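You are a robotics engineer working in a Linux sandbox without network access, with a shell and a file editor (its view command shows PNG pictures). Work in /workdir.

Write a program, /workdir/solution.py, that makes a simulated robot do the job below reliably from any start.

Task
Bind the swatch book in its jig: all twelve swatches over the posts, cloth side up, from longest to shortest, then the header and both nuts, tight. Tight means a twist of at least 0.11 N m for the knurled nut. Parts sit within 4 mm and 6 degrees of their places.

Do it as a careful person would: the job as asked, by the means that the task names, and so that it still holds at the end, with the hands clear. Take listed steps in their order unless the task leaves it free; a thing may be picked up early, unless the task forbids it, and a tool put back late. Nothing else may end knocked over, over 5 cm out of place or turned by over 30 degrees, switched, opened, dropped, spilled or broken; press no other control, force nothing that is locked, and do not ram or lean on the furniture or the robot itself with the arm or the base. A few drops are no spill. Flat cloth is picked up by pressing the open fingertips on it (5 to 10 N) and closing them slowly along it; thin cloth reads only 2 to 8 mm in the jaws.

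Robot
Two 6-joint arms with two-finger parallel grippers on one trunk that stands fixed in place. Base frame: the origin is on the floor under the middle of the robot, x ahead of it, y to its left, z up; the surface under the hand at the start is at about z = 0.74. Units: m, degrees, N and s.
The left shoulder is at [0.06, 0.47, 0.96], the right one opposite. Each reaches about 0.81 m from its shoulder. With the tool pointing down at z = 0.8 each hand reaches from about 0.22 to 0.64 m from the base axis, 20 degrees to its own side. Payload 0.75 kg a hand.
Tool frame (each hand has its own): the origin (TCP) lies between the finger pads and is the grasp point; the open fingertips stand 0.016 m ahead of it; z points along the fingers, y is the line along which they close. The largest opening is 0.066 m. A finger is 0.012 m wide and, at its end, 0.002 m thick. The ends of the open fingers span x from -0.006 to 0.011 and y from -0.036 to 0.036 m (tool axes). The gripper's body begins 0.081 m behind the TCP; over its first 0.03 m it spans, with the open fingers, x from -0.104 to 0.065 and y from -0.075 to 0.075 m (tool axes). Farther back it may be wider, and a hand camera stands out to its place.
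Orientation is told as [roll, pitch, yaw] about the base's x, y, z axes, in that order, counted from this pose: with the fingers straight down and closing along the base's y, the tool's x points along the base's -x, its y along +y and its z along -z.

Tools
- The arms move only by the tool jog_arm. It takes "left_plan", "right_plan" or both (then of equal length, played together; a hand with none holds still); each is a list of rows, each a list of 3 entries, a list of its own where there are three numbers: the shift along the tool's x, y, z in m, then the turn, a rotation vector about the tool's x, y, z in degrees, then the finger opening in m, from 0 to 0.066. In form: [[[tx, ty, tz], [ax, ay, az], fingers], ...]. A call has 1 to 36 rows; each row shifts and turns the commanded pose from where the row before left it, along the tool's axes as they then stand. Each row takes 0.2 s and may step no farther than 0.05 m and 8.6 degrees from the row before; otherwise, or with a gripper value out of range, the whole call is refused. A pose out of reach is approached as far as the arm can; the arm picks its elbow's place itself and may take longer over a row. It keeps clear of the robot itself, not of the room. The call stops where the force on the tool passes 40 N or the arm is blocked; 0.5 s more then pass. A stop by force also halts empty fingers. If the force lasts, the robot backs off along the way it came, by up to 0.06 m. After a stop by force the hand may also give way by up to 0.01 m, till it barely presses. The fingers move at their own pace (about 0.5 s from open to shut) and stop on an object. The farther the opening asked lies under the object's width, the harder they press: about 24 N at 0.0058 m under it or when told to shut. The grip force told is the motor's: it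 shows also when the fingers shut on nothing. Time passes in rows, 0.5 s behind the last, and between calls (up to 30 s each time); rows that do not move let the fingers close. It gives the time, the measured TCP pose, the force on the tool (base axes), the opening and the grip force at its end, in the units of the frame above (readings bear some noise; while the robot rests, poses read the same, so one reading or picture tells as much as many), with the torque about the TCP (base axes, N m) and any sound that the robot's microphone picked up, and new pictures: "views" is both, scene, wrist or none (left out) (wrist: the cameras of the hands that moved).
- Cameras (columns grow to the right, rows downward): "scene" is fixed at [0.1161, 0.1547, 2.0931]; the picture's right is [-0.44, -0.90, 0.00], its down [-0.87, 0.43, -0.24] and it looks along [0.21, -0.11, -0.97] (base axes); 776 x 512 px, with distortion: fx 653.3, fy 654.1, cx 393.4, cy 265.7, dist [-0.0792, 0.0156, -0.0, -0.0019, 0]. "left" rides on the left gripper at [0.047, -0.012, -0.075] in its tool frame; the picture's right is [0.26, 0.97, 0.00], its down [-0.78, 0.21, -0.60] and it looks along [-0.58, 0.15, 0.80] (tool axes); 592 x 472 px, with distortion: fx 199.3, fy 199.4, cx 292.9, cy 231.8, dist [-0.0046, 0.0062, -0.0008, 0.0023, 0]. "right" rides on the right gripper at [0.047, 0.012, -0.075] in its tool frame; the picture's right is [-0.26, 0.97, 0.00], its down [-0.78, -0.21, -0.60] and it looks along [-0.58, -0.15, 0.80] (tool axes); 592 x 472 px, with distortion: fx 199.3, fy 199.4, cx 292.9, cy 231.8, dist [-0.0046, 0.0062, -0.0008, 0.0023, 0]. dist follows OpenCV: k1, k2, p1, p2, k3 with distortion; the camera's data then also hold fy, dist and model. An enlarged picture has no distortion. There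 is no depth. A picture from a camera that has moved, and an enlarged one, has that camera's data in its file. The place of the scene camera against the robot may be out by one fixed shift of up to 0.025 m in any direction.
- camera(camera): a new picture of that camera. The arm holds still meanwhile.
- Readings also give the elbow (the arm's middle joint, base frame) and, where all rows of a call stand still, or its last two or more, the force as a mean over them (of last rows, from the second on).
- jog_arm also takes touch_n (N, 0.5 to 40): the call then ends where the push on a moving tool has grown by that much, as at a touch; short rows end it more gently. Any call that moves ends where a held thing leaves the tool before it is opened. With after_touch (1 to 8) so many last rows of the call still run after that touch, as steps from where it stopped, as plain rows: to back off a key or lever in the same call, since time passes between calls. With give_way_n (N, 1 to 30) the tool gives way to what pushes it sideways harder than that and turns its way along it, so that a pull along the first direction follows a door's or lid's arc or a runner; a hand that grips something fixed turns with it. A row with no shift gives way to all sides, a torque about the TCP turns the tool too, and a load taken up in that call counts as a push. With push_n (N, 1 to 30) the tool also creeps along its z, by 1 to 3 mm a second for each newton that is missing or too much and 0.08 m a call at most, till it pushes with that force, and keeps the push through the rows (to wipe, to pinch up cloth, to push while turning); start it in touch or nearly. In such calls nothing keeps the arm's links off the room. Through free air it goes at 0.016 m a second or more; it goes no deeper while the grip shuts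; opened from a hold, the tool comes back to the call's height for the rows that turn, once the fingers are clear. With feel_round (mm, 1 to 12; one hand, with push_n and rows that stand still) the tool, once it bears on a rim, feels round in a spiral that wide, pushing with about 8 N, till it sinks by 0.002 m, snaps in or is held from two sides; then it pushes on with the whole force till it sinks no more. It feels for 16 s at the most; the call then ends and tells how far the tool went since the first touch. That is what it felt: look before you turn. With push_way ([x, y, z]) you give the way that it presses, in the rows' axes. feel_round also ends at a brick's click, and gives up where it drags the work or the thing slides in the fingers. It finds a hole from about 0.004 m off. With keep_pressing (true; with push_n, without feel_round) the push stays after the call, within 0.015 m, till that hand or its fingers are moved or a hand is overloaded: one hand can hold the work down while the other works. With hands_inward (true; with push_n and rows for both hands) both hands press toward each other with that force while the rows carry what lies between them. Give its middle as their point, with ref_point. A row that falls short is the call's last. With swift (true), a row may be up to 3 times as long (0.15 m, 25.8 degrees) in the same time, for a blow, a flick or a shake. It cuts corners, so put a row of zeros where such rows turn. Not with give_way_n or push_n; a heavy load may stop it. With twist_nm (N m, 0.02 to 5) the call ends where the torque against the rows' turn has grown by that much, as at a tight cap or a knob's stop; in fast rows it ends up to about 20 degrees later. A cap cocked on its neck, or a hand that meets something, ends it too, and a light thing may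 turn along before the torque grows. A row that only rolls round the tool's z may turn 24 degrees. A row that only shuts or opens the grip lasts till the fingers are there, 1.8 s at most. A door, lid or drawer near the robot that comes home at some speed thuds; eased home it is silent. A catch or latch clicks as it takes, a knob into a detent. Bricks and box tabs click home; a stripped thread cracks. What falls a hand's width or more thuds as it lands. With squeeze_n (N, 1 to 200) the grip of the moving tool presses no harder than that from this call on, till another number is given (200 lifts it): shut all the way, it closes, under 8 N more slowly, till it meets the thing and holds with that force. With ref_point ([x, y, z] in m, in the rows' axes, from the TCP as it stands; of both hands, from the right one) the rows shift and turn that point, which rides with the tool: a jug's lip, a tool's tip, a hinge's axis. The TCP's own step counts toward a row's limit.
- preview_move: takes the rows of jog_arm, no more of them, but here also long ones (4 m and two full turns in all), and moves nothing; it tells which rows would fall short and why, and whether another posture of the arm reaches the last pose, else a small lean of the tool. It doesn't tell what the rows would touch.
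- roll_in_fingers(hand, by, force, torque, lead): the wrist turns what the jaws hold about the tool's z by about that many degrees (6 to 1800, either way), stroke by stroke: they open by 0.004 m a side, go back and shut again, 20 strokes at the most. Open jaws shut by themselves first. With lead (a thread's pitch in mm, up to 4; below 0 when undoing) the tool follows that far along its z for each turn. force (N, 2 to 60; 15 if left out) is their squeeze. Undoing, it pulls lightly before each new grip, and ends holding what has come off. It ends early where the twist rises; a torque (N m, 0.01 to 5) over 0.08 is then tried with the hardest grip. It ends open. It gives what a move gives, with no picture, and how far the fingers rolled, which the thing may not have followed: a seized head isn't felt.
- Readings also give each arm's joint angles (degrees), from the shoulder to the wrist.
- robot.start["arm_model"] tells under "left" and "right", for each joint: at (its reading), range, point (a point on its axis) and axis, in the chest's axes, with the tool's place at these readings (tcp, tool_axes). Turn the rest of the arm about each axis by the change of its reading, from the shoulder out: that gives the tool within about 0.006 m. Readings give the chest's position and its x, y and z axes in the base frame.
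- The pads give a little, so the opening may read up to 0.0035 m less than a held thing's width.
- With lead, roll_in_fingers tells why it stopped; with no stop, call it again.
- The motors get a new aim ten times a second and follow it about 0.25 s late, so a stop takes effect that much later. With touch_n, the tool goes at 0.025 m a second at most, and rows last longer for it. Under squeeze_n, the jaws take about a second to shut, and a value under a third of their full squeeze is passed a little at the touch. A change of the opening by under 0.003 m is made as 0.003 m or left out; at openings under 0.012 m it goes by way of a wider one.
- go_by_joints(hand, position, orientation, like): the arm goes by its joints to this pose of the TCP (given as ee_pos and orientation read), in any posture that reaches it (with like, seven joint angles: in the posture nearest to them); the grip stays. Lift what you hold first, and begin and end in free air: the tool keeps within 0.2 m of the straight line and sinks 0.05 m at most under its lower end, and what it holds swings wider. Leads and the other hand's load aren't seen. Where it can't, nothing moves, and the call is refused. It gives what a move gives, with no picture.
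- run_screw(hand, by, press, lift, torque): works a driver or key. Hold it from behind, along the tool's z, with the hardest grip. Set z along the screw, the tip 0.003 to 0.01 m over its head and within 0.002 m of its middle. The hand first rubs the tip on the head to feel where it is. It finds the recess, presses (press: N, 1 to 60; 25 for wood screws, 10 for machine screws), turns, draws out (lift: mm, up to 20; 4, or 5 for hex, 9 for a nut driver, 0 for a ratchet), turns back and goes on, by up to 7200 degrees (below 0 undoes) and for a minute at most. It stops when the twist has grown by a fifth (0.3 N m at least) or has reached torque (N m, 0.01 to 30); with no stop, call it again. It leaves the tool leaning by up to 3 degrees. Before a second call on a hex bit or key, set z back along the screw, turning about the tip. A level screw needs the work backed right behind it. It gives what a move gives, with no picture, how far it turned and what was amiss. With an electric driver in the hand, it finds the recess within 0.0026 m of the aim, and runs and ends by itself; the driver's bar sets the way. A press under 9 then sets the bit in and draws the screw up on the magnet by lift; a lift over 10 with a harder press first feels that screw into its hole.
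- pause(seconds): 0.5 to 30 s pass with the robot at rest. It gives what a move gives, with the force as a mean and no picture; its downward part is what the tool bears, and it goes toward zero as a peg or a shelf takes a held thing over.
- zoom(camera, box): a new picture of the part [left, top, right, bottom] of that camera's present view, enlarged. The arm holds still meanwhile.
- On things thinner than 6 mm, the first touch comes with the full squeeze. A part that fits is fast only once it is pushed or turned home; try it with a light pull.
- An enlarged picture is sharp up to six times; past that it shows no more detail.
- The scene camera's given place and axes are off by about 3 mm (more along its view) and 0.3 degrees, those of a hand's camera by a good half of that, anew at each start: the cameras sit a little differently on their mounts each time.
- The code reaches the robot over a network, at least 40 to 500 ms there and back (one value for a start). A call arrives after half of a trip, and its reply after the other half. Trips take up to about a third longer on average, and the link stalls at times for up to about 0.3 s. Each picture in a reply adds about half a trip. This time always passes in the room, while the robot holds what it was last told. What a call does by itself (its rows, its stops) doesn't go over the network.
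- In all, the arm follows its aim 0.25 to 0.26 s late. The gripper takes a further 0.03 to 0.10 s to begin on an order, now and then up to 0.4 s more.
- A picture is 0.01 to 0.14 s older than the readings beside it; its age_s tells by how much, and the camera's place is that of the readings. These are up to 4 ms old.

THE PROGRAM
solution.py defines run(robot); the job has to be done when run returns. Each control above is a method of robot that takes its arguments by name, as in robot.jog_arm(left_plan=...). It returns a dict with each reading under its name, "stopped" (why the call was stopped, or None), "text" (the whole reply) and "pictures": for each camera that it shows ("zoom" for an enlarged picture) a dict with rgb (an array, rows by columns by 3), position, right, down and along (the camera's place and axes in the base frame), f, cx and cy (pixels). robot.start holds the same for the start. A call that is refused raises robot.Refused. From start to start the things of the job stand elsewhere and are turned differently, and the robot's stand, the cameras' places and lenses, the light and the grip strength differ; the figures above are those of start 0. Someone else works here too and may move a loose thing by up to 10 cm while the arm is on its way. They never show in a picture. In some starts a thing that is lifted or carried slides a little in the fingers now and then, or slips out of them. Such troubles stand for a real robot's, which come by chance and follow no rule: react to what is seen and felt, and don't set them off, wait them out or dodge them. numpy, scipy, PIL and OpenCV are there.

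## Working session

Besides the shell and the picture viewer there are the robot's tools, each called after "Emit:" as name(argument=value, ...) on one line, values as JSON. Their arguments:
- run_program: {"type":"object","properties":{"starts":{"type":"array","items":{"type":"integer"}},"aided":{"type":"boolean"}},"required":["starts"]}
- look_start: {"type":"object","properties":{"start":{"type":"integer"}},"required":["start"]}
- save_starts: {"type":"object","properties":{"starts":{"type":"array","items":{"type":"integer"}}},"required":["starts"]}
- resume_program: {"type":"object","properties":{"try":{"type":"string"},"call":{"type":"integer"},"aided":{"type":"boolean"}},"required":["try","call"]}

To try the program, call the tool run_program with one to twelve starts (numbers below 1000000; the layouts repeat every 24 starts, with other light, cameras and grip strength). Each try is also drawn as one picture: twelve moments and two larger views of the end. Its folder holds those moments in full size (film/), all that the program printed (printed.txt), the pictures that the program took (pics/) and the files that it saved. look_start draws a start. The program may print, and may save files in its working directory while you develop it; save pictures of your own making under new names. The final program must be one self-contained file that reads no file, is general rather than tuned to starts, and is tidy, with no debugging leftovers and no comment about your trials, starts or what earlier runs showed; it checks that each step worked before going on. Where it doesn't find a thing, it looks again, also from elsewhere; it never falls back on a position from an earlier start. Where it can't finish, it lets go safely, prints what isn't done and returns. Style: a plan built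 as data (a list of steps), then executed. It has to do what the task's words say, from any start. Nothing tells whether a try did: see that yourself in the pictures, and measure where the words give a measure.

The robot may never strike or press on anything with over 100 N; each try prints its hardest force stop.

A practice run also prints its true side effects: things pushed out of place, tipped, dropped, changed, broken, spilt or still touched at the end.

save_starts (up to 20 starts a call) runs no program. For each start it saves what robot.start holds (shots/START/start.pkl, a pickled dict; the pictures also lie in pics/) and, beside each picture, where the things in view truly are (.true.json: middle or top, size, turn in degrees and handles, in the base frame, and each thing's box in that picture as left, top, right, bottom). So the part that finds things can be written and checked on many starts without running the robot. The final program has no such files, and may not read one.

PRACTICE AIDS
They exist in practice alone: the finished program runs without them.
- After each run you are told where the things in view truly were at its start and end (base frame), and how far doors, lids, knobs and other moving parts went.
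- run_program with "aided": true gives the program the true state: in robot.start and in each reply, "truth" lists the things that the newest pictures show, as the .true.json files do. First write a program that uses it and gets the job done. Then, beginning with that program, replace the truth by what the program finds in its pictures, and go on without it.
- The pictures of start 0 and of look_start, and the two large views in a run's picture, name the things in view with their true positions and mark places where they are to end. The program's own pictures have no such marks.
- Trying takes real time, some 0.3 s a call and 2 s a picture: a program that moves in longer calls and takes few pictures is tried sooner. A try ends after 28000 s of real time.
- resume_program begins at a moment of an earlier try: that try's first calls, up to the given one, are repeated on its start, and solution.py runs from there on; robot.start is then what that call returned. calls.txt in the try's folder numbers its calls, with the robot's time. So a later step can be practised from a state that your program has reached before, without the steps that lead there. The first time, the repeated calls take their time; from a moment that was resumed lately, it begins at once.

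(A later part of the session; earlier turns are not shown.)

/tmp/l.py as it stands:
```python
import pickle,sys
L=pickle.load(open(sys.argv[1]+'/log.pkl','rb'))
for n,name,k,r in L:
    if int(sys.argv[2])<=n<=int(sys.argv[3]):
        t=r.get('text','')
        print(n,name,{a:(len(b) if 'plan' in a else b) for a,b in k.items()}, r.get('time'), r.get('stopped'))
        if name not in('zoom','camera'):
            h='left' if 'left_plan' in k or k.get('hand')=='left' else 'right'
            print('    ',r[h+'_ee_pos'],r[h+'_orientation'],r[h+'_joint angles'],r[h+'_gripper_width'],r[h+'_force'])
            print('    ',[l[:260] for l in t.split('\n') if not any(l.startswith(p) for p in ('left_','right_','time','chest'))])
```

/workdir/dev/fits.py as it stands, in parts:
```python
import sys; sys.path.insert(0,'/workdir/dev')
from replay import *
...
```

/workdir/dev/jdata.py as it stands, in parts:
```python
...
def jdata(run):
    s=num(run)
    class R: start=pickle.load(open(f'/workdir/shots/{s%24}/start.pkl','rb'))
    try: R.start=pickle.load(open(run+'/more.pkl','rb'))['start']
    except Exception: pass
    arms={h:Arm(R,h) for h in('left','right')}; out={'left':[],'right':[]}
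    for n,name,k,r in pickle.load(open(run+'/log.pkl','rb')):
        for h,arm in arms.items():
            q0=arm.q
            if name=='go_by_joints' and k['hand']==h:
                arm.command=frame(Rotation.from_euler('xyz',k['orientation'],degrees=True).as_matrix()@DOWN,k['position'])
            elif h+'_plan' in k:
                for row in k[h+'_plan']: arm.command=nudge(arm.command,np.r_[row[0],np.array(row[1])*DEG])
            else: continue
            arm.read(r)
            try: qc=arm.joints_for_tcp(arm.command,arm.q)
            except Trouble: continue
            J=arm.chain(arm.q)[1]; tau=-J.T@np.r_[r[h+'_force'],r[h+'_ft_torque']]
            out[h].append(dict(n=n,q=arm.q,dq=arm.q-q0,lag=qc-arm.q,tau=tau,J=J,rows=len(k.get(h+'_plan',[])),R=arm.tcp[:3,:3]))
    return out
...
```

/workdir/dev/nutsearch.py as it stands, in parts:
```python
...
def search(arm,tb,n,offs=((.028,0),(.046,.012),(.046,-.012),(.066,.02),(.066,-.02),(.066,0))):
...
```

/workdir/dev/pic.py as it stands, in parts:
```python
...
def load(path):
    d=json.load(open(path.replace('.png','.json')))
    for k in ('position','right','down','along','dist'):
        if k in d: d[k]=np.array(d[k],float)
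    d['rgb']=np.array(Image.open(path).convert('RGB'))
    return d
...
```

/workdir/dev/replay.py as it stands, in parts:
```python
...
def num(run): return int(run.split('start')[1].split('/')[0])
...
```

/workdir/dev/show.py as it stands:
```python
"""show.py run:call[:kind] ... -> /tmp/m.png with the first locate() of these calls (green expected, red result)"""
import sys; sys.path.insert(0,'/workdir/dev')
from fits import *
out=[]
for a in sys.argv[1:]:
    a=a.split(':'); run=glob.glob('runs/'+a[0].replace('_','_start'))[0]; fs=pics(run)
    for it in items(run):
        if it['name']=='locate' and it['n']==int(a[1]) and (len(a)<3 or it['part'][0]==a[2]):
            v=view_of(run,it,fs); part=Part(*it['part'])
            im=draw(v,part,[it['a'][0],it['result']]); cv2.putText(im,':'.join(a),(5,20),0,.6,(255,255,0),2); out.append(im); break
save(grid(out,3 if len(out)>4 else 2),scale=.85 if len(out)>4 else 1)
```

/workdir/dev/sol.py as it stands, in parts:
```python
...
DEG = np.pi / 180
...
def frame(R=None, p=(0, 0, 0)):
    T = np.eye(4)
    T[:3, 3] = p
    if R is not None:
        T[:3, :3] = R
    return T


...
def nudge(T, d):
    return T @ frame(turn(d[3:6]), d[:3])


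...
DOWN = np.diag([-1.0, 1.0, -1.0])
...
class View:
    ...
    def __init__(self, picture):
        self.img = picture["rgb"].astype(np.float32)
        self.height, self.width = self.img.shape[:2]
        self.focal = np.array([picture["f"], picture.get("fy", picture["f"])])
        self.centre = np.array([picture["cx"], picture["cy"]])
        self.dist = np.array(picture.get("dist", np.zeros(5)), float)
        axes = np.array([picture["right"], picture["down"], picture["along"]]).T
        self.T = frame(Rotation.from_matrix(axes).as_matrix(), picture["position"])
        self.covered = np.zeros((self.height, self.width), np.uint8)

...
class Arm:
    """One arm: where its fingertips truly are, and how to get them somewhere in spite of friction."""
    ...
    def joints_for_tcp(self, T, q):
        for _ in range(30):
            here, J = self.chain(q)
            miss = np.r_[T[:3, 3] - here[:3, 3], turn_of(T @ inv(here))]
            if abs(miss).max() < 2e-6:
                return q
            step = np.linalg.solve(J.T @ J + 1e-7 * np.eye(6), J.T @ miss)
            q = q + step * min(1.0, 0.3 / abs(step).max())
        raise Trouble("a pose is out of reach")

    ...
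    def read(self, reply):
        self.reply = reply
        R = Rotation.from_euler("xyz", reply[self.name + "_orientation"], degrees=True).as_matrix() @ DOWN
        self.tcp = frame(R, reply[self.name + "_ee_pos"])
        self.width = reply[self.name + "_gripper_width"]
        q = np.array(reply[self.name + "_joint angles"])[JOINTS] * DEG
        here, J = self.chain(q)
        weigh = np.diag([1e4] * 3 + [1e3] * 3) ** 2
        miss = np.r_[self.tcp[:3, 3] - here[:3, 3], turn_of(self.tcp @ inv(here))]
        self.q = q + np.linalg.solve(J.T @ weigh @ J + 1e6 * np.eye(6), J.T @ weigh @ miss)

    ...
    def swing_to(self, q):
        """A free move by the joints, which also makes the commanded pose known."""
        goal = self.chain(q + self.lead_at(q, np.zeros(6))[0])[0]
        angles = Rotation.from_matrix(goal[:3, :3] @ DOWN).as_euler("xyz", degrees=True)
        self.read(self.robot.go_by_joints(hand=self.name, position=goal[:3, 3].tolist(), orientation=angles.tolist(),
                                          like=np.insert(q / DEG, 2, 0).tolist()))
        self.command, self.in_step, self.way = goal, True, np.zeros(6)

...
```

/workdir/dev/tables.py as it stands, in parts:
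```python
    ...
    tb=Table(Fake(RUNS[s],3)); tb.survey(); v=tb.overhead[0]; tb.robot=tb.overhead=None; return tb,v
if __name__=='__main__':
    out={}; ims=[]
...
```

View /tmp/m.png

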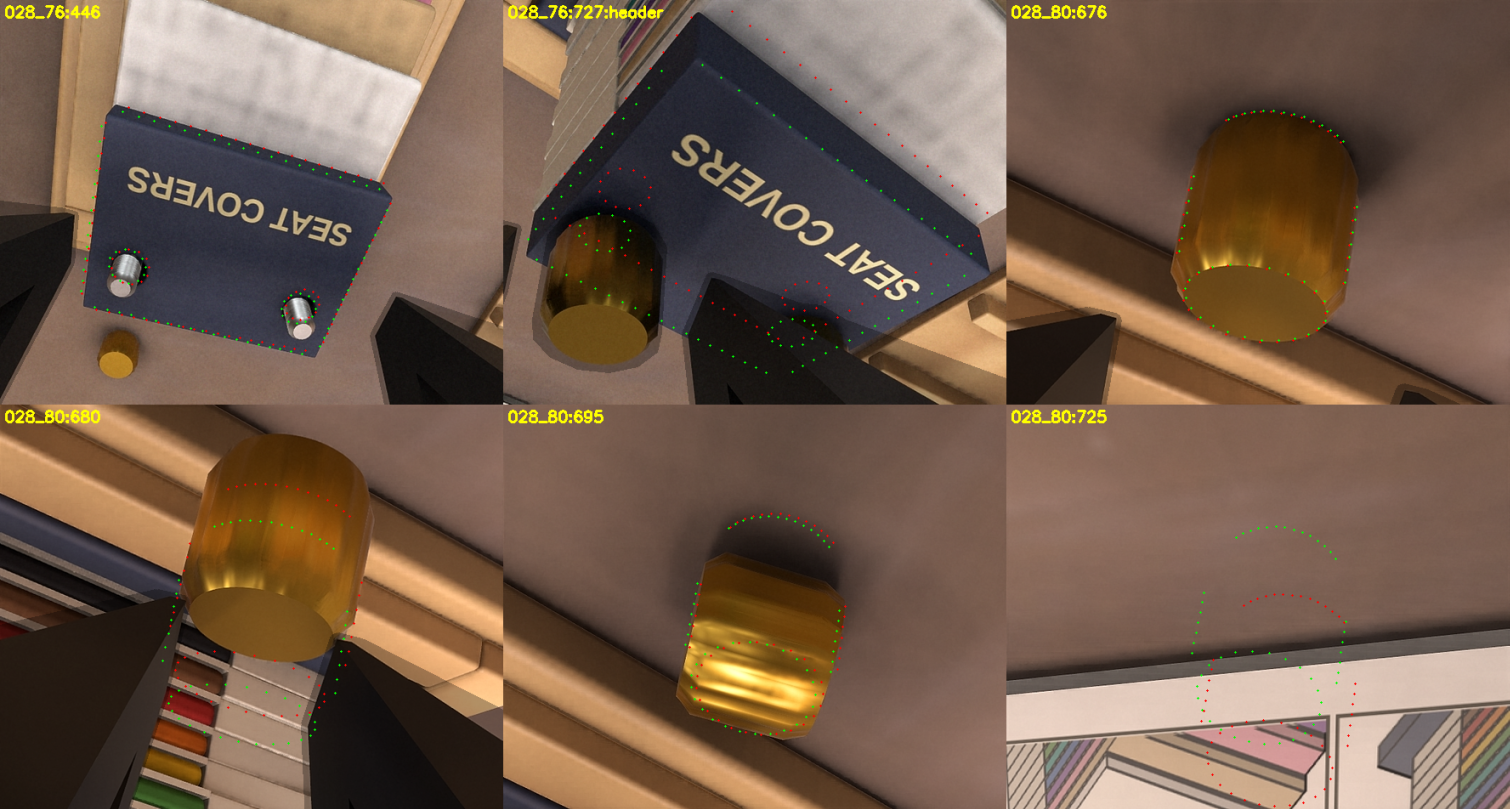

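```bash
cd /workdir; sed -n '285,305p' runs/028_start80/notes.txt | cut -c1-190; python3 /tmp/l.py runs/028_start80 678 683 | cut -c1-250; grep -n "!!!!" -B10 -A3 runs/028_start82/notes.txt | cut -c1-190 | sed -n '1,16p;48,120p'
```

```text
278 t376   stack swatch 7 [ 0.2  0.8 -1. ] [ 0.1 -0.7  0.1] [1.  1.  0.6 0. ] [0.71 0.89 1.   0.  ]
278 t376 ==== STEP put swatch 8 over the posts 0
278 t376 == LEG swatch 8 left cost 3.4 lean 35 [603.9 221.2 759. ] yaw 3.5 tilt [0. 0.] 
281 t388   refit swatch 8 [-0.1  0.1 -0.2] [-0.1 -0.3  0.1] [1.  1.  0.7 0. ] [1. 1. 1. 0.]
282 t389   down [-0.8 -0.8 -1.1] [-0.1 -0.4 -0.1] [ 0.1 -0.8  1.4]
283 t389   refit swatch 8 [-0.1  0.   0.6] [-0.1 -0.3  0. ] [1.   1.   0.74 0.  ] [1. 1. 1. 0.]
284 t390   down [ 0.7 -1.5  0.2] [ 0.1 -0.3  0.2] [-0.4 -1.6 -0.6]
285 t392   grip 57.0 32.6 [-0.1 -1.  -0.9]
287 t393   inspect [ 0.8  0.3 -0.2] [-0.1 -0.2  0.1] [1.   1.   0.46 0.11] [1. 1. 1. 0.] at [603.8 220.1 791.6] yaw 3.5 tilt [-0.3  0.4]
290 t398   inspect [0.  0.1 0. ] [-0.1  0.1 -0.3] [1.  1.  0.3 0. ] [1. 1. 1. 0.] at [478.6 -29.  820.5] yaw -0.2 tilt [ 0.4 -0.3]
290 t398    post score 1.74 fall 172
290 t398    post score 1.82 fall 169
290 t398   posts [0.8 0.3 0.5]
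291 t401    settle 0 [-6.5 -4.9  2.9] 0.2
292 t402    settle 1 [-3.7 -5.6  0.1] 0.1
293 t403    settle 2 [-4.2 -3.6 -1.3] 0.2
294 t404    lowered [-4.5 -4.8  3.4]
295 t404   inspect [-0.1 -0.2 -4.1] [ 0.2 -2.6  0.1] [1.   1.   0.46 0.  ] [1.   0.97 1.   0.  ] at [512.9 -34.8 829.7] yaw 0.1 tilt [-2.1 -0.1]
295 t404   DEPTH swatch 8 left 0 8.0 8.7 [-4.9 -5.4]
296 t405    lowered [-2.9 -4.9  2. ]
297 t405   inspect [-0.3  0.   5.2] [ 0.1 -6.6  0.1] [1.   1.   0.52 0.  ] [1.   0.94 1.   0.  ] at [513.9 -34.8 828.8] yaw -0.2 tilt [-7.1  0.4]
678 jog_arm {'left_plan': 1} 1024.3 None
     [0.4971, 0.0527, 0.7672] [-0.3, -40.5, -69.7] [36.9, 48.4, 0.0, 82.2, 57.8, 24.9, -81.4] 0.0159 [-5.3, 2.6, 4.3]
     ["left joints allow a turn about the tool's z of: [90.0, -250.0]"]
679 jog_arm {'left_plan': 4} 1025.7 None
     [0.4965, 0.0525, 0.7978] [-0.5, -40.7, -69.7] [36.9, 44.6, 0.0, 82.8, 52.9, 26.9, -76.0] 0.0152 [8.5, -6.9, -7.5]
     ["left joints allow a turn about the tool's z of: [100.0, -250.0]"]
680 zoom {'camera': 'left', 'box': [242, 147, 341, 225]} None None
681 jog_arm {'left_plan': 17} 1027.5 stopped in row 1 (left hand): the held thing left the tool; the commanded pose is now the measured one
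     [0.4954, 0.053, 0.8045] [-0.4, -40.5, -70.2] [36.9, 43.7, 0.0, 83.0, 51.3, 27.6, -74.6] 0.0085 [3.0, -1.8, -0.8]
     ["left joints allow a turn about the tool's z of: [100.0, -250.0]", 'stopped in row 1 (left hand): the held thing left the tool; the commanded pose is now the measured one']
682 jog_arm {'left_plan': 1} 1028.5 None
     [0.4953, 0.0522, 0.8052] [-0.5, -40.7, -70.1] [36.9, 43.7, 0.0, 83.0, 51.9, 27.6, -75.1] 0.0226 [-0.7, -1.2, 0.3]
     ["left joints allow a turn about the tool's z of: [100.0, -250.0]"]
683 jog_arm {'left_plan': 3} 1029.8 None
     [0.4937, 0.0532, 0.8307] [-0.9, -40.3, -69.9] [36.9, 40.6, 0.0, 82.9, 47.0, 30.0, -69.5] 0.0226 [2.4, -1.7, -6.1]
     ["left joints allow a turn about the tool's z of: [100.0, -240.0]"]
24-46 t96 errors [ 0.41  0.17  0.03 -1.32 -0.56 -0.17] [-1.4 12.1  1.4] [0.09 0.02 0.13] [0.3 0.8 0.2] [-0.12 -0.05 -0.   -0.11  0.15  0.26 -0.1   0.19]
25-46 t96 ==== STEP look the table over 0
26-54 t102 ==== STEP clear the ground round the jig 0
27-54 t102 == LEG the left nut left cost 15.0 lean 48 [624.4  99.3 756. ] yaw 0.0 tilt [0. 0.] STOP [680. 320. 756.] yaw -60.0 tilt [0. 0.]
28-56 t122   refit the left nut [ 1.6 -1.6 -1.7] [ 0.2  0.2 -0. ] [1. 1.] [0.12 0.  ]
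29-56 t122   refit the left nut [ 1.1 -0.6 -0.2] [ 1.4 -0.9  0. ] [1. 1.] [0.21 0.29]
30-56 t122   refit the left nut [-15.3   0.5   9.4] [ 0.2 -0.1  0. ] [1. 1.] [0.12 0.36]
31-56 t122   refit the left nut [ 9.  -1.2 -5.7] [-1.7 -2.2 -0. ] [1. 1.] [0.38 0.25]
32-56 t122   refit the left nut [-21.6   1.7  13.8] [-6.4 -5.3 -0. ] [1. 1.] [0.29 0.29]
33-56 t122   refit the left nut [ 25.5  -3.4 -17.6] [-3.6 -6.2 -0. ] [1. 1.] [0.58 0.29]
34:56 t122 !!!! Trouble('the left nut is not where it was')
35-66 t131 ==== STEP clear the ground round the jig 1
36-66 t131 == LEG the left nut left cost 15.0 lean 48 [624.4  99.3 756. ] yaw 0.0 tilt [0. 0.] STOP [680. 320. 756.] yaw -60.0 tilt [0. 0.]
37-68 t151   refit the left nut [-2.1  0.4  2.4] [-0.1  0.3 -0. ] [1. 1.] [0.38 0.54]
38-68 t151   refit the left nut [-2.5  0.5  2.6] [-0.5  0.6 -0. ] [1. 1.] [0.42 0.5 ]
39-68 t151   refit the left nut [-4.2  0.7  3.6] [-1.9  1.1  0. ] [1. 1.] [0.42 0.54]
71-104 t239 ==== STEP put swatch 1 over the posts 0
72-104 t239 == LEG the header left cost 1.8 lean 0 [367.4 123.2 750. ] yaw -20.0 tilt [-0. -0.] STOP [368. 471. 750.] yaw -90.0 tilt [0. 0.]
73-106 t248   refit the header [-0.3  0.4  0.2] [ 0.1 -0.2  0.1] [1. 1.] [1.   0.98]
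--
135-172 t368   DEPTH swatch 1 left 0 31.0 32.8 [-1.4  0.4]
136-173 t370    lowered [-1.2 -0.4 -1.3]
137-174 t370   inspect [-0.1 -0.1  5.8] [-0.1 -4.1 -0.1] [1.   1.   0.37 0.  ] [0.67 0.89 1.   0.  ] at [576.8  82.4 798.1] yaw -0.0 tilt [-3.9 -0.2]
138-174 t370   DEPTH swatch 1 left 0 45.0 40.2 [-1.3 -0.9]
139-175 t376    lowered [-0.1 -0.1 -1.7]
140-176 t376   inspect [-0.1  0.1  0.6] [ 0.2 -0.2  0.3] [1.   1.   0.35 0.  ] [0.75 0.89 1.   0.  ] at [577.4  83.3 798.6] yaw 0.6 tilt [-4.6 -0.6]
141-176 t376   DEPTH swatch 1 left 1.3 45.0 39.6 [-0.7 -0. ]
142-177 t383    lowered [ 0.8 -1.1  4.8]
143-178 t383   inspect [-1.3  0.3 -0.8] [ 0.2  0.4 -0.1] [1.   1.   0.35 0.  ] [0.67 0.91 1.   0.  ] at [577.2  82.7 804. ] yaw 0.3 tilt [-4.1 -0.1]
144-178 t383   DEPTH swatch 1 left 2.0 45.0 34.4 [-0.9 -0.7]
145:179 t387 !!!! Stopped('stopped in row 14 (left hand): the held thing left the tool; the commanded pose is now the measured one')
146-191 t398   moved swatch 1 [577.1  85.3 759. ] yaw 0.8 tilt [-0.  0.]
147-191 t398 ==== STEP put swatch 1 over the posts 1
148-193 t413   stack swatch 1 [-0.6  2.1  0.6] [ 0.3 -0.2  0.7] [1.   1.   0.35 0.  ] [0.79 0.89 1.   0.  ]
--
494-531 t980   inspect [-0.1 -0.   0. ] [-0.  -0.4  0.1] [1.   1.   0.55 0.63] [1.   0.97 0.52 0.92] at [578.9  81.6 838.6] yaw 0.3 tilt [-0.7  0.4]
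495-531 t980   DEPTH swatch 10 left 0 8.0 0.1 [ 1.5 -1.9]
496-532 t986    lowered [ 0.4  1.3 -3. ]
497-533 t986   inspect [3.2 0.1 2.5] [ 1.7 -2.8  0.2] [1.   1.   0.63 0.79] [0.38 0.74 0.46 0.  ] at [580.6  84.8 830.6] yaw 0.4 tilt [-2.7 -2.1]
498-533 t986   inspect [ 0.7 -0.3  1.8] [  3.4 -13.3   2.7] [1.   1.   0.68 0.21] [0.42 0.8  0.46 0.  ] at [578.1  84.3 829.8] yaw 3.3 tilt [-12.9  -4.1]
499-533 t986   inspect [4.5 0.  2.5] [2.5 0.1 2. ] [1.   1.   0.61 1.  ] [0.38 0.77 0.3  0.  ] at [581.8  84.7 830.5] yaw 2.2 tilt [ 0.2 -2.9]
500-533 t986   inspect [-0.8 -0.2  2.3] [  3.9 -14.2   3.6] [1.   1.   0.63 0.05] [0.5  0.8  0.33 0.  ] at [576.5  84.4 830.4] yaw 4.2 tilt [-13.8  -4.7]
501-533 t986   inspect [2.5 0.5 2.7] [-1.2 12.3 -2.8] [1.   1.   0.45 0.89] [0.5  0.8  0.71 0.06] at [579.8  85.1 830.8] yaw -2.5 tilt [12.3  0.5]
502-533 t986   inspect [-1.1 -0.4  2.9] [  4.2 -24.5   4.2] [1.   1.   0.74 0.  ] [0.54 0.23 0.32 0.  ] at [576.3  84.3 830.9] yaw 5.2 tilt [-23.5  -5.4]
503-533 t986   inspect [-3.9 -1.2 -7. ] [-1.5 25.8 -3.8] [1.   1.   0.16 0.84] [0.21 0.77 0.33 0.  ] at [573.5  83.5 821.1] yaw -3.1 tilt [25.   0.3]
504:533 t986 !!!! Trouble('swatch 10 is not to be seen in the fingers')
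505-535 t992   inspect [ 0.1 -0.   0.9] [ 0.3 -1.8  0.4] [1.   1.   0.58 0.58] [1.   1.   0.77 1.  ] at [345.5 -96.6 766.8] yaw -44.9 tilt [-1.4  1.2]
506-536 t993    settle 0 [-0.9  1.   0.7] 0.0
507-540 t997   refit swatch 10 [ 0.  -0.4  0. ] [ 0.  -0.6  0. ] [1.   1.   0.87 0.21] [1. 1. 1. 1.]
--
598-628 t1136   DEPTH swatch 12 left 0 18.0 16.1 [-0.2  0.8]
599-631 t1139   stack swatch 12 [ 0.2  0.3 -1.4] [ 0.1 -0.9  0.5] [1. 1. 1. 1.] [0.67 0.91 1.   1.  ]
600-631 t1139 ==== STEP put the header over the posts 0
601-631 t1139 == LEG the header left cost 1.9 lean 25 [365.8 472.5 750.4] yaw -90.1 tilt [-0.  -0.1] 
602-633 t1146   refit the header [12.2 -0.   4.4] [-1.  -0.1 11. ] [1. 1.] [0.   0.18]
603-633 t1146   refit the header [12.3 -0.   4. ] [-6.4 -2.   3. ] [1. 1.] [0.   0.17]
604-633 t1146   refit the header [ 3.3 -1.2 10.5] [-6.5 -2.1  3.1] [1. 1.] [0.   0.18]
605-633 t1146   refit the header [21.2  1.2 -2.4] [-6.3 -2.6  3.1] [1. 1.] [0.   0.17]
606-633 t1146   refit the header [-6.9 -2.5 17.9] [-6.8 -1.7  3.2] [1.   0.95] [0.   0.19]
607-633 t1146   refit the header [31.4  2.5 -9.9] [-6.3 -3.   3.1] [1. 1.] [0.   0.17]
608:633 t1146 !!!! Trouble('the header is not where it was')
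609-643 t1154   moved the header [419.  530.6 750. ] yaw -82.1 tilt [ 0.  -0.1]
610-643 t1154 ==== STEP put the header over the posts 1
611-643 t1154 == LEG the header left cost 1.9 lean 25 [419.  530.6 750. ] yaw -82.1 tilt [ 0.  -0.1] 
--
623-656 t1187    settle 1 [-0.  -1.4 -0.1] 0.1
624-657 t1188    settle 2 [-0.9  0.4 -0.9] 0.0
625-658 t1190    lowered [ 1.2 -0.1  0.6]
626-659 t1190   inspect [ 0.2 -0.  -0.1] [ 0.  -0.1  0.2] [1.   0.74] [0.92 0.9 ] at [578.2  84.6 836.1] yaw 0.4 tilt [0.3 0.1]
627-659 t1190   DEPTH the header left 0 8.0 7.4 [ 1.2 -0.4]
628-660 t1192    lowered [ 1.4  0.5 -1.3]
629-661 t1192   inspect [-0.3  0.   0.2] [-0.1  0.1 -0.1] [1.   0.76] [0.71 0.96] at [577.6  85.7 825.8] yaw 0.3 tilt [ 0.6 -0.2]
630-661 t1192   DEPTH the header left 0 17.0 17.7 [0.6 0.6]
631-664 t1195   stack the header [ 0.4  0.7 -0.9] [-0.  -0.1  0.2] [1. 1.] [0.58 0.94]
632-664 t1195 ==== STEP screw the left nut down 0
633:664 t1195 !!!! Trouble('no hand can bring the left nut to the posts')
634-674 t1206 ==== STEP screw the left nut down 1
635:674 t1206 !!!! Trouble('no hand can bring the left nut to the posts')
636-681 t1206 ==== STEP screw the left nut down 2
637:681 t1206 !!!! Trouble('no hand can bring the left nut to the posts')
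638-688 t1206 ==== STEP screw the left nut down 3
639:688 t1206 !!!! Trouble('no hand can bring the left nut to the posts')
640-695 t1206 ==== STEP screw the left nut down 4
641:695 t1206 !!!! Trouble('no hand can bring the left nut to the posts')
642-695 t1206 ==== STEP take the hands clear 0
```

```bash
cd /workdir; python3 dev/show.py 028_74:189 028_82:56 028_82:68 028_82:533 028_80:295 028_82:174; python3 /tmp/l.py runs/028_start80 288 297 | cut -c1-200 | grep -v "joints allow"
```

```text
288 jog_arm {'left_plan': 15} 397.1 None
     [0.4326, -0.0249, 0.829] [2.1, -32.9, -1.9] [62.1, 54.2, 0.0, 53.3, -33.8, 61.3, 74.4] 0.057 [0.5, -2.4, 3.2]
289 jog_arm {'left_plan': 2} 398.1 None
     [0.4453, -0.0225, 0.8274] [2.2, -32.6, -2.0] [60.8, 55.6, 0.0, 50.8, -33.0, 61.8, 72.3] 0.057 [-7.2, 14.3, 1.3]
290 zoom {'camera': 'left', 'box': [220, 167, 360, 278]} None None
291 jog_arm {'left_plan': 9} 400.7 None
     [0.4773, -0.0288, 0.8523] [1.8, -32.6, -2.2] [58.3, 60.8, 0.0, 35.6, -29.9, 68.5, 64.1] 0.0566 [-10.7, 14.8, 1.3]
292 jog_arm {'left_plan': 2} 401.7 None
     [0.4801, -0.0295, 0.8492] [1.6, -32.9, -2.0] [58.1, 61.4, 0.0, 35.1, -30.1, 68.1, 64.1] 0.0566 [-0.6, -4.4, 4.1]
293 jog_arm {'left_plan': 2} 402.7 None
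     [0.4796, -0.0276, 0.848] [2.3, -32.7, -2.5] [58.1, 61.4, 0.0, 35.4, -30.2, 68.4, 63.9] 0.0566 [-2.4, 1.7, -1.5]
294 jog_arm {'left_plan': 3} 403.9 None
     [0.4794, -0.0289, 0.841] [1.6, -32.4, -1.8] [58.0, 62.0, 0.0, 35.3, -29.8, 67.6, 64.5] 0.0566 [-10.9, 12.7, 5.3]
295 zoom {'camera': 'left', 'box': [198, 136, 377, 279]} None None
296 jog_arm {'left_plan': 3} 405.2 None
     [0.4814, -0.0286, 0.8362] [0.9, -30.8, -1.9] [57.4, 62.7, 0.0, 34.4, -27.7, 67.6, 62.9] 0.0566 [-1.3, -3.3, 4.3]
297 zoom {'camera': 'left', 'box': [202, 130, 377, 269]} None None
```

View /tmp/m.png

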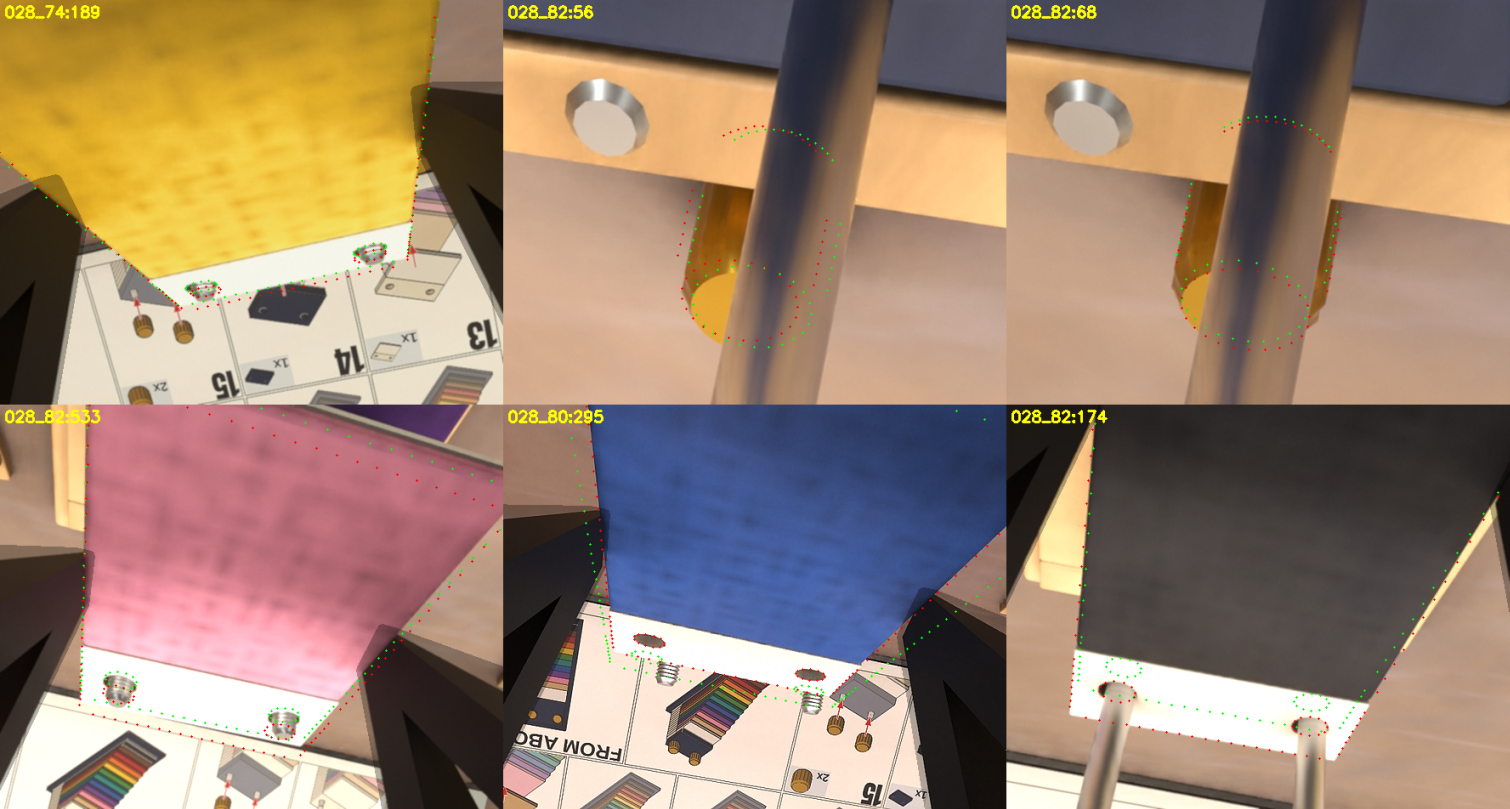

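```bash
cd /workdir; cat > dev/lag.py <<'EOF'
import sys; sys.path.insert(0,'/workdir/dev')
from fits import *
def lags(run,h):
    s=num(run)
    class R: start=pickle.load(open(f'/workdir/shots/{s%24}/start.pkl','rb'))
    arm=Arm(R,h); C=None; out=[]
    for n,name,k,r in pickle.load(open(run+'/log.pkl','rb')):
        if name=='go_by_joints' and k['hand']==h:
            C=frame(Rotation.from_euler('xyz',k['orientation'],degrees=True).as_matrix()@DOWN,k['position'])
        elif name=='jog_arm' and h+'_plan' in k and C is not None:
            for a,b,_ in k[h+'_plan']: C=nudge(C,np.r_[a,np.array(b)*DEG])
            if r['stopped'] or 'out of reach' in r['text']: C=None; continue
        else: continue
        q0=arm.q; arm.read(r)
        try: qc=arm.joints_for_tcp(C,arm.q)
        except Trouble: continue
        out.append((n,(qc-arm.q)/DEG,(arm.q-q0)/DEG,arm.q/DEG,len(k.get(h+'_plan',[]))))
    return out
if __name__=='__main__':
    for n,l,d,q,rows in lags(glob.glob('runs/'+sys.argv[1].replace('_','_start'))[0],sys.argv[2]):
        if int(sys.argv[3])<=n<=int(sys.argv[4]): print(n,rows,'lag',l,'moved',d,'q',q.round(0))
EOF
python3 dev/lag.py 028_80 left 255 335
```

```text
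280 24 lag [-0.13 -0.36  0.15 -1.13 -0.39  0.94] moved [-62.67  54.58 -41.92 -43.07 -34.9   64.8 ] q [ 32.  40.  88. -41.  30.  67.]
282 3 lag [-0.18 -0.38 -0.59  0.18 -0.56 -0.62] moved [ 0.3   2.61 -0.27 -4.59 -1.31  5.3 ] q [ 33.  43.  88. -46.  29.  73.]
284 2 lag [-0.43 -0.5  -0.55  0.34 -0.21 -0.52] moved [-0.    1.55 -0.03 -1.92 -1.26  1.89] q [ 33.  44.  88. -48.  28.  74.]
285 1 lag [-0.29 -0.54 -0.43 -0.37 -0.18  0.18] moved [-0.14  0.04 -0.12  0.72 -0.03 -0.7 ] q [ 32.  44.  88. -47.  28.  74.]
286 4 lag [-0.16 -2.16  0.02  0.05  0.14 -0.38] moved [ 0.02 -4.05  0.42  4.9   2.41 -5.37] q [ 32.  40.  88. -42.  30.  68.]
288 15 lag [-0.19 -0.74  0.56 -0.54 -0.73  0.36] moved [ 29.71  14.01 -34.86   8.19  31.12   6.08] q [ 62.  54.  53. -34.  61.  74.]
289 2 lag [-0.21 -0.69 -0.47 -0.13  0.03 -0.02] moved [-1.3   1.38 -2.52  0.81  0.45 -2.11] q [ 61.  56.  51. -33.  62.  72.]
291 9 lag [-0.95 -0.79 -0.28 -0.17 -0.32 -0.3 ] moved [ -2.5    5.22 -15.17   3.08   6.73  -8.24] q [ 58.  61.  36. -30.  69.  64.]
292 2 lag [-1.06 -0.94  0.32 -0.42 -0.48 -0.3 ] moved [-0.16  0.63 -0.55 -0.18 -0.43  0.07] q [ 58.  61.  35. -30.  68.  64.]
293 2 lag [-1.11 -1.55 -0.47 -0.64  0.17 -0.3 ] moved [-0.01 -0.05  0.28 -0.11  0.29 -0.24] q [ 58.  61.  35. -30.  68.  64.]
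294 3 lag [-1.3  -0.4  -0.15 -0.22 -0.44 -0.06] moved [-0.07  0.63 -0.03  0.4  -0.72  0.62] q [ 58.  62.  35. -30.  68.  65.]
296 3 lag [-1.26 -1.04  0.78 -0.01 -0.84 -0.  ] moved [-0.69  0.67 -0.96  2.09 -0.05 -1.61] q [ 57.  63.  34. -28.  68.  63.]
298 26 lag [-1.46 -1.38  0.21 -0.49 -0.35 -0.06] moved [ 0.18  0.77 -0.4   0.72  0.7  -0.4 ] q [ 58.  63.  34. -27.  68.  63.]
300 27 lag [-0.12 -2.41  0.33 -0.41  0.14  0.13] moved [-1.32 -0.53 -1.07 -0.6  -0.07 -0.38] q [ 56.  63.  33. -28.  68.  62.]
302 27 lag [-0.43 -1.71  0.52 -0.17  0.01  0.35] moved [ 0.25  1.5  -0.7   0.7   0.79 -0.78] q [ 56.  64.  32. -27.  69.  61.]
304 17 lag [-0.08 -0.75  0.3  -0.08 -0.38  0.12] moved [-30.52 -12.72  26.89  23.7   -5.7  -31.89] q [26. 52. 59. -3. 63. 29.]
306 3 lag [-0.07 -0.6   0.02  0.12 -0.2  -0.14] moved [ 0.66  1.26  0.42  0.2  -1.62  0.23] q [27. 53. 60. -3. 62. 30.]
307 1 lag [-0.09 -0.5  -0.65  0.08 -0.09 -0.25] moved [ 0.02  0.59 -0.03 -0.   -0.87  0.02] q [27. 54. 59. -3. 61. 30.]
308 1 lag [-0.07 -0.59 -0.77 -0.04  0.05 -0.26] moved [-0.02  0.09  0.12  0.12 -0.13  0.01] q [27. 54. 60. -3. 61. 30.]
309 3 lag [-0.27 -2.47 -0.71 -0.09  0.19 -0.08] moved [-0.08 -2.44 -0.39  0.12  3.03 -0.38] q [27. 51. 59. -3. 64. 29.]
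311 1 lag [-0.24 -2.45 -0.65 -0.08  0.12 -0.06] moved [-0.03 -0.02 -0.06 -0.01  0.07 -0.01] q [27. 51. 59. -3. 64. 29.]
312 3 lag [-0.28 -2.43 -0.89 -0.04  0.24 -0.23] moved [-0.06 -2.33 -0.95  0.09  3.36 -0.22] q [26. 49. 58. -3. 67. 29.]
313 23 lag [ 0.01 -1.04 -0.56 -0.08  0.26  0.16] moved [ 68.64 -63.75  71.85   4.8   -1.87 -26.67] q [ 95. -15. 130.   2.  65.   2.]
321 24 lag [-0.05 -0.29 -0.36 -0.25  0.23 -0.08] moved [-63.25  55.09 -41.96 -43.84 -35.09  65.55] q [ 32.  40.  88. -42.  30.  68.]
323 3 lag [ 0.11 -0.44 -0.81 -0.51 -0.08  0.09] moved [ 0.26  2.62 -0.17 -2.86 -1.36  3.15] q [ 32.  43.  88. -45.  29.  71.]
325 2 lag [ 0.09 -0.58 -0.54 -1.13 -0.27  0.68] moved [ 0.13  1.55 -0.6  -1.24 -0.59  1.56] q [ 32.  44.  87. -46.  28.  73.]
326 1 lag [ 0.1  -0.54 -0.61 -0.46  0.24 -0.02] moved [-0.   -0.04  0.06 -0.67 -0.51  0.7 ] q [ 32.  44.  87. -46.  28.  73.]
327 4 lag [-0.19 -2.4   0.08 -0.1  -0.01 -0.16] moved [ 0.01 -3.58  0.3   4.89  2.57 -5.48] q [ 32.  41.  88. -42.  30.  68.]
329 16 lag [-0.23 -0.55  0.   -0.48 -0.39  0.02] moved [ 29.67  13.42 -34.58   8.36  31.21   5.98] q [ 62.  54.  53. -33.  61.  74.]
330 2 lag [-0.16 -0.56 -0.87 -0.17  0.32 -0.34] moved [-1.45  1.52 -2.89  0.75  0.32 -1.77] q [ 60.  56.  50. -32.  62.  72.]
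332 9 lag [-0.17 -0.35 -1.38 -0.05  0.69 -0.57] moved [ -3.06   4.59 -13.63   2.8    5.89  -8.09] q [ 57.  60.  37. -30.  68.  64.]
333 3 lag [-0.13 -0.85  0.12 -0.45 -0.4   0.1 ] moved [-0.05  1.6  -0.52  0.38 -0.7   0.38] q [ 57.  62.  36. -29.  67.  64.]
335 2 lag [-0.26 -0.25 -0.17 -0.05 -0.26 -0.3 ] moved [-0.03  0.41 -0.23 -0.28 -0.3  -0.22] q [ 57.  62.  36. -30.  67.  64.]
```

```bash
cd /workdir; for r in 028_start79 027_start51; do grep -n "!!!!" -B9 -A6 runs/$r/notes.txt | cut -c1-190 | head -17; echo; done; echo SLIDES; for r in runs/02[78]_start*; do python3 - <<EOF
import re
prev=''
for l in open('$r/notes.txt'):
    if 'LEG' in l: leg=l.split('LEG')[1][:38]; onp=False
    if 'lowered' in l or 'SUNK' in l: onp=True
    m=re.search(r'^(\d+) t(\d+)\s+inspect \[(.*?)\] \[(.*?)\]',l)
    if m and not onp:
        d=list(map(float,m[3].split()))
        if max(map(abs,d))>2.8: print('$r'[5:],m[1],leg,m[3],'|',m[4])
EOF
done
```

```text
366-357 t574   refit swatch 12 [ 0.2 -0.3 -0.1] [-0.  -0.5 -0. ] [1. 1. 1. 1.] [1. 1. 1. 1.]
367-358 t576   down [-0.4 -0.6 -0.4] [0.2 0.1 0.1] [ 0.2 -0.6  0.5]
368-359 t577   grip 57.0 21.0 [ 1.9 -0.7  0.3]
369-361 t579   inspect [0.5 0.2 1.4] [ 0.3 -0.8 -0.2] [1.  1.  0.5 1. ] [1.   1.   0.58 1.  ] at [555.5 159.6 790.3] yaw 5.7 tilt [-0.8 -0.1]
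370-364 t584   inspect [-0.1  0.1 -5.3] [-0.6  1.6 -0.5] [1.   0.97 0.58 1.  ] [1.   0.94 0.5  1.  ] at [499.5   5.2 816.6] yaw -0.6 tilt [1.8 0.5]
371-364 t584    post score 1.26 fall 72
372-364 t584    post score 1.14 fall 42
373-364 t584   posts [ 0.6  0.1 -0.1]
374-365 t587    settle 0 [0.6 1.3 3.6] 0.1
375:366 t588 !!!! Stopped('stopped in row 1 (left hand): the held thing left the tool; the commanded pose is now the measured one')
376-378 t598   moved swatch 12 [530.   13.1 814.1] yaw -10.0 tilt [-0. -0.]
377-378 t598 ==== STEP put swatch 12 over the posts 1
378-380 t613   stack swatch 12 [ 1.2  0.7 -1.5] [-1.4  0.1 -0.5] [1. 1. 1. 1.] [0.17 0.2  0.5  0.26]
379-380 t613   stack swatch 12 [-0.2  1.   2.5] [ 2.  -2.3 -0.1] [1. 1. 1. 1.] [0.12 0.23 0.46 0.21]
380-380 t613   stack swatch 12 [-1.4  1.6  4.1] [ -0.5 -14.2   1.9] [1. 1. 1. 1.] [0.12 0.2  0.58 0.26]
381-380 t613   stack swatch 12 [ 1.6 -4.5 19.8] [ 6.2  1.3 -1.9] [1. 1. 1. 1.] [0.08 0.51 0.25 0.  ]
--

181-203 t292   stack swatch 4 [ 0.2  0.  -0.3] [ 0.1 -0.5 -0.2] [1.   1.   0.43 0.  ] [0.75 0.91 1.   0.  ]
182-203 t292 ==== STEP put swatch 5 over the posts 0
183-203 t292 == LEG swatch 5 right cost 0.6 lean 0 [ 469.9 -256.4  759. ] yaw 20.4 tilt [-0.  0.] STOP [326.2 -58.2 745. ] yaw -45.0 tilt [0. 0.]
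184-206 t303   refit swatch 5 [ 0.5  0.3 -0.3] [-0.  -0.4  0. ] [1.   1.   0.48 0.  ] [1. 1. 1. 0.]
185-207 t305   down [-0.2 -0.8 -0.1] [0.  0.1 0. ] [ 0.4 -0.7  0.1]
186-208 t305   refit swatch 5 [ 0.3 -0.2  0.2] [-0.1 -0.5 -0. ] [1.   1.   0.48 0.  ] [1.   1.   0.97 0.  ]
187-209 t306   down [-0.3 -0.1 -1. ] [-0.1  0.  -0. ] [0.3 0.  1. ]
188-210 t308   grip 56.9 29.1 [ 0.1 -0.6 -0. ]
189-212 t309   inspect [-1.   0.1 -0.1] [-0.1 -0.4 -0.1] [1.   1.   0.33 0.  ] [1. 1. 1. 0.] at [ 469.4 -256.9  787.9] yaw 20.2 tilt [-0.2 -0. ]
190:213 t314 !!!! Stopped('stopped in row 19 (right hand): the held thing left the tool; the commanded pose is now the measured one')
191-225 t325   moved swatch 5 [323.2 -57.3 745. ] yaw -44.8 tilt [-0.  0.]
192-225 t325 ==== STEP put swatch 5 over the posts 1
193-225 t325 == LEG swatch 5 left cost 0.2 lean 10 [323.2 -57.3 745. ] yaw -44.8 tilt [-0.  0.] 
194-227 t337   refit swatch 5 [ 0.6  0.1 -0.3] [ 0.2 -0.4  0.1] [1.   1.   0.48 0.  ] [1. 1. 1. 0.]
195-228 t339   down [-1.2  2.7  0.9] [-0.1 -0.  -0.2] [ 2.8  1.  -0.7]
196-229 t339   refit swatch 5 [-0.2 -0.2 -0.2] [ 0.2 -0.5 -0. ] [1.  1.  0.5 0. ] [1. 1. 1. 0.]
--

SLIDES
027_start51 485  the header left cost 0.9 lean 15 [293 -0.4  0.  -4.1 | -0.1 -5.9  0.1
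027_start54 206  swatch 5 right cost 0.7 lean 0 [ 398.  0.   0.1 -6.4 |  0.3 -0.4 -0. 
028_start72 81  swatch 1 right cost 2.0 lean 25 [ 436  0.1  0.1 -4.7 | 0.3 0.7 0.2
028_start72 199  swatch 5 right cost 2.8 lean 30 [ 423  0.3  0.3 -5.4 | 0.4 0.6 0.6
028_start72 227  swatch 6 left cost 1.2 lean 20 [438.9  0.   0.2 -6.6 | 0.1 0.  0.2
028_start79 285  swatch 9 right cost 2.8 lean 30 [ 577  0.1 -0.2 -3.6 | -0.2  1.4 -0.1
028_start79 364  swatch 12 left cost 1.9 lean 25 [553. -0.1  0.1 -5.3 | -0.6  1.6 -0.5
028_start79 391  swatch 12 left cost 2.0 lean 25 [530. -1.4  0.1 -3.  |  2.3  0.3 -0.3
028_start80 361  swatch 9 right cost 1.3 lean 20 [ 573  0.   0.  -2.9 | 0.1 0.3 0. 
028_start80 488  the header right cost 1.9 lean 25 [27 -0.3  0.  -5.6 | -0.  -3.   0.1
028_start80 680  the right nut left cost 2.8 lean 39 [ -0.8 -1.3  3.1 |  0.9 -9.9  0.1
028_start80 680  the right nut left cost 2.8 lean 39 [  5.3 -1.6 -0.1 |  8.2 21.1 -1.9
028_start82 147  swatch 1 left cost 0.6 lean 15 [311.1  0.1  0.7 -4.7 | 0.3 0.5 0.5
028_start82 582  swatch 11 left cost 1.6 lean 25 [593.  0.1 -0.1 -5.6 | -0.3  2.1 -0.1
```

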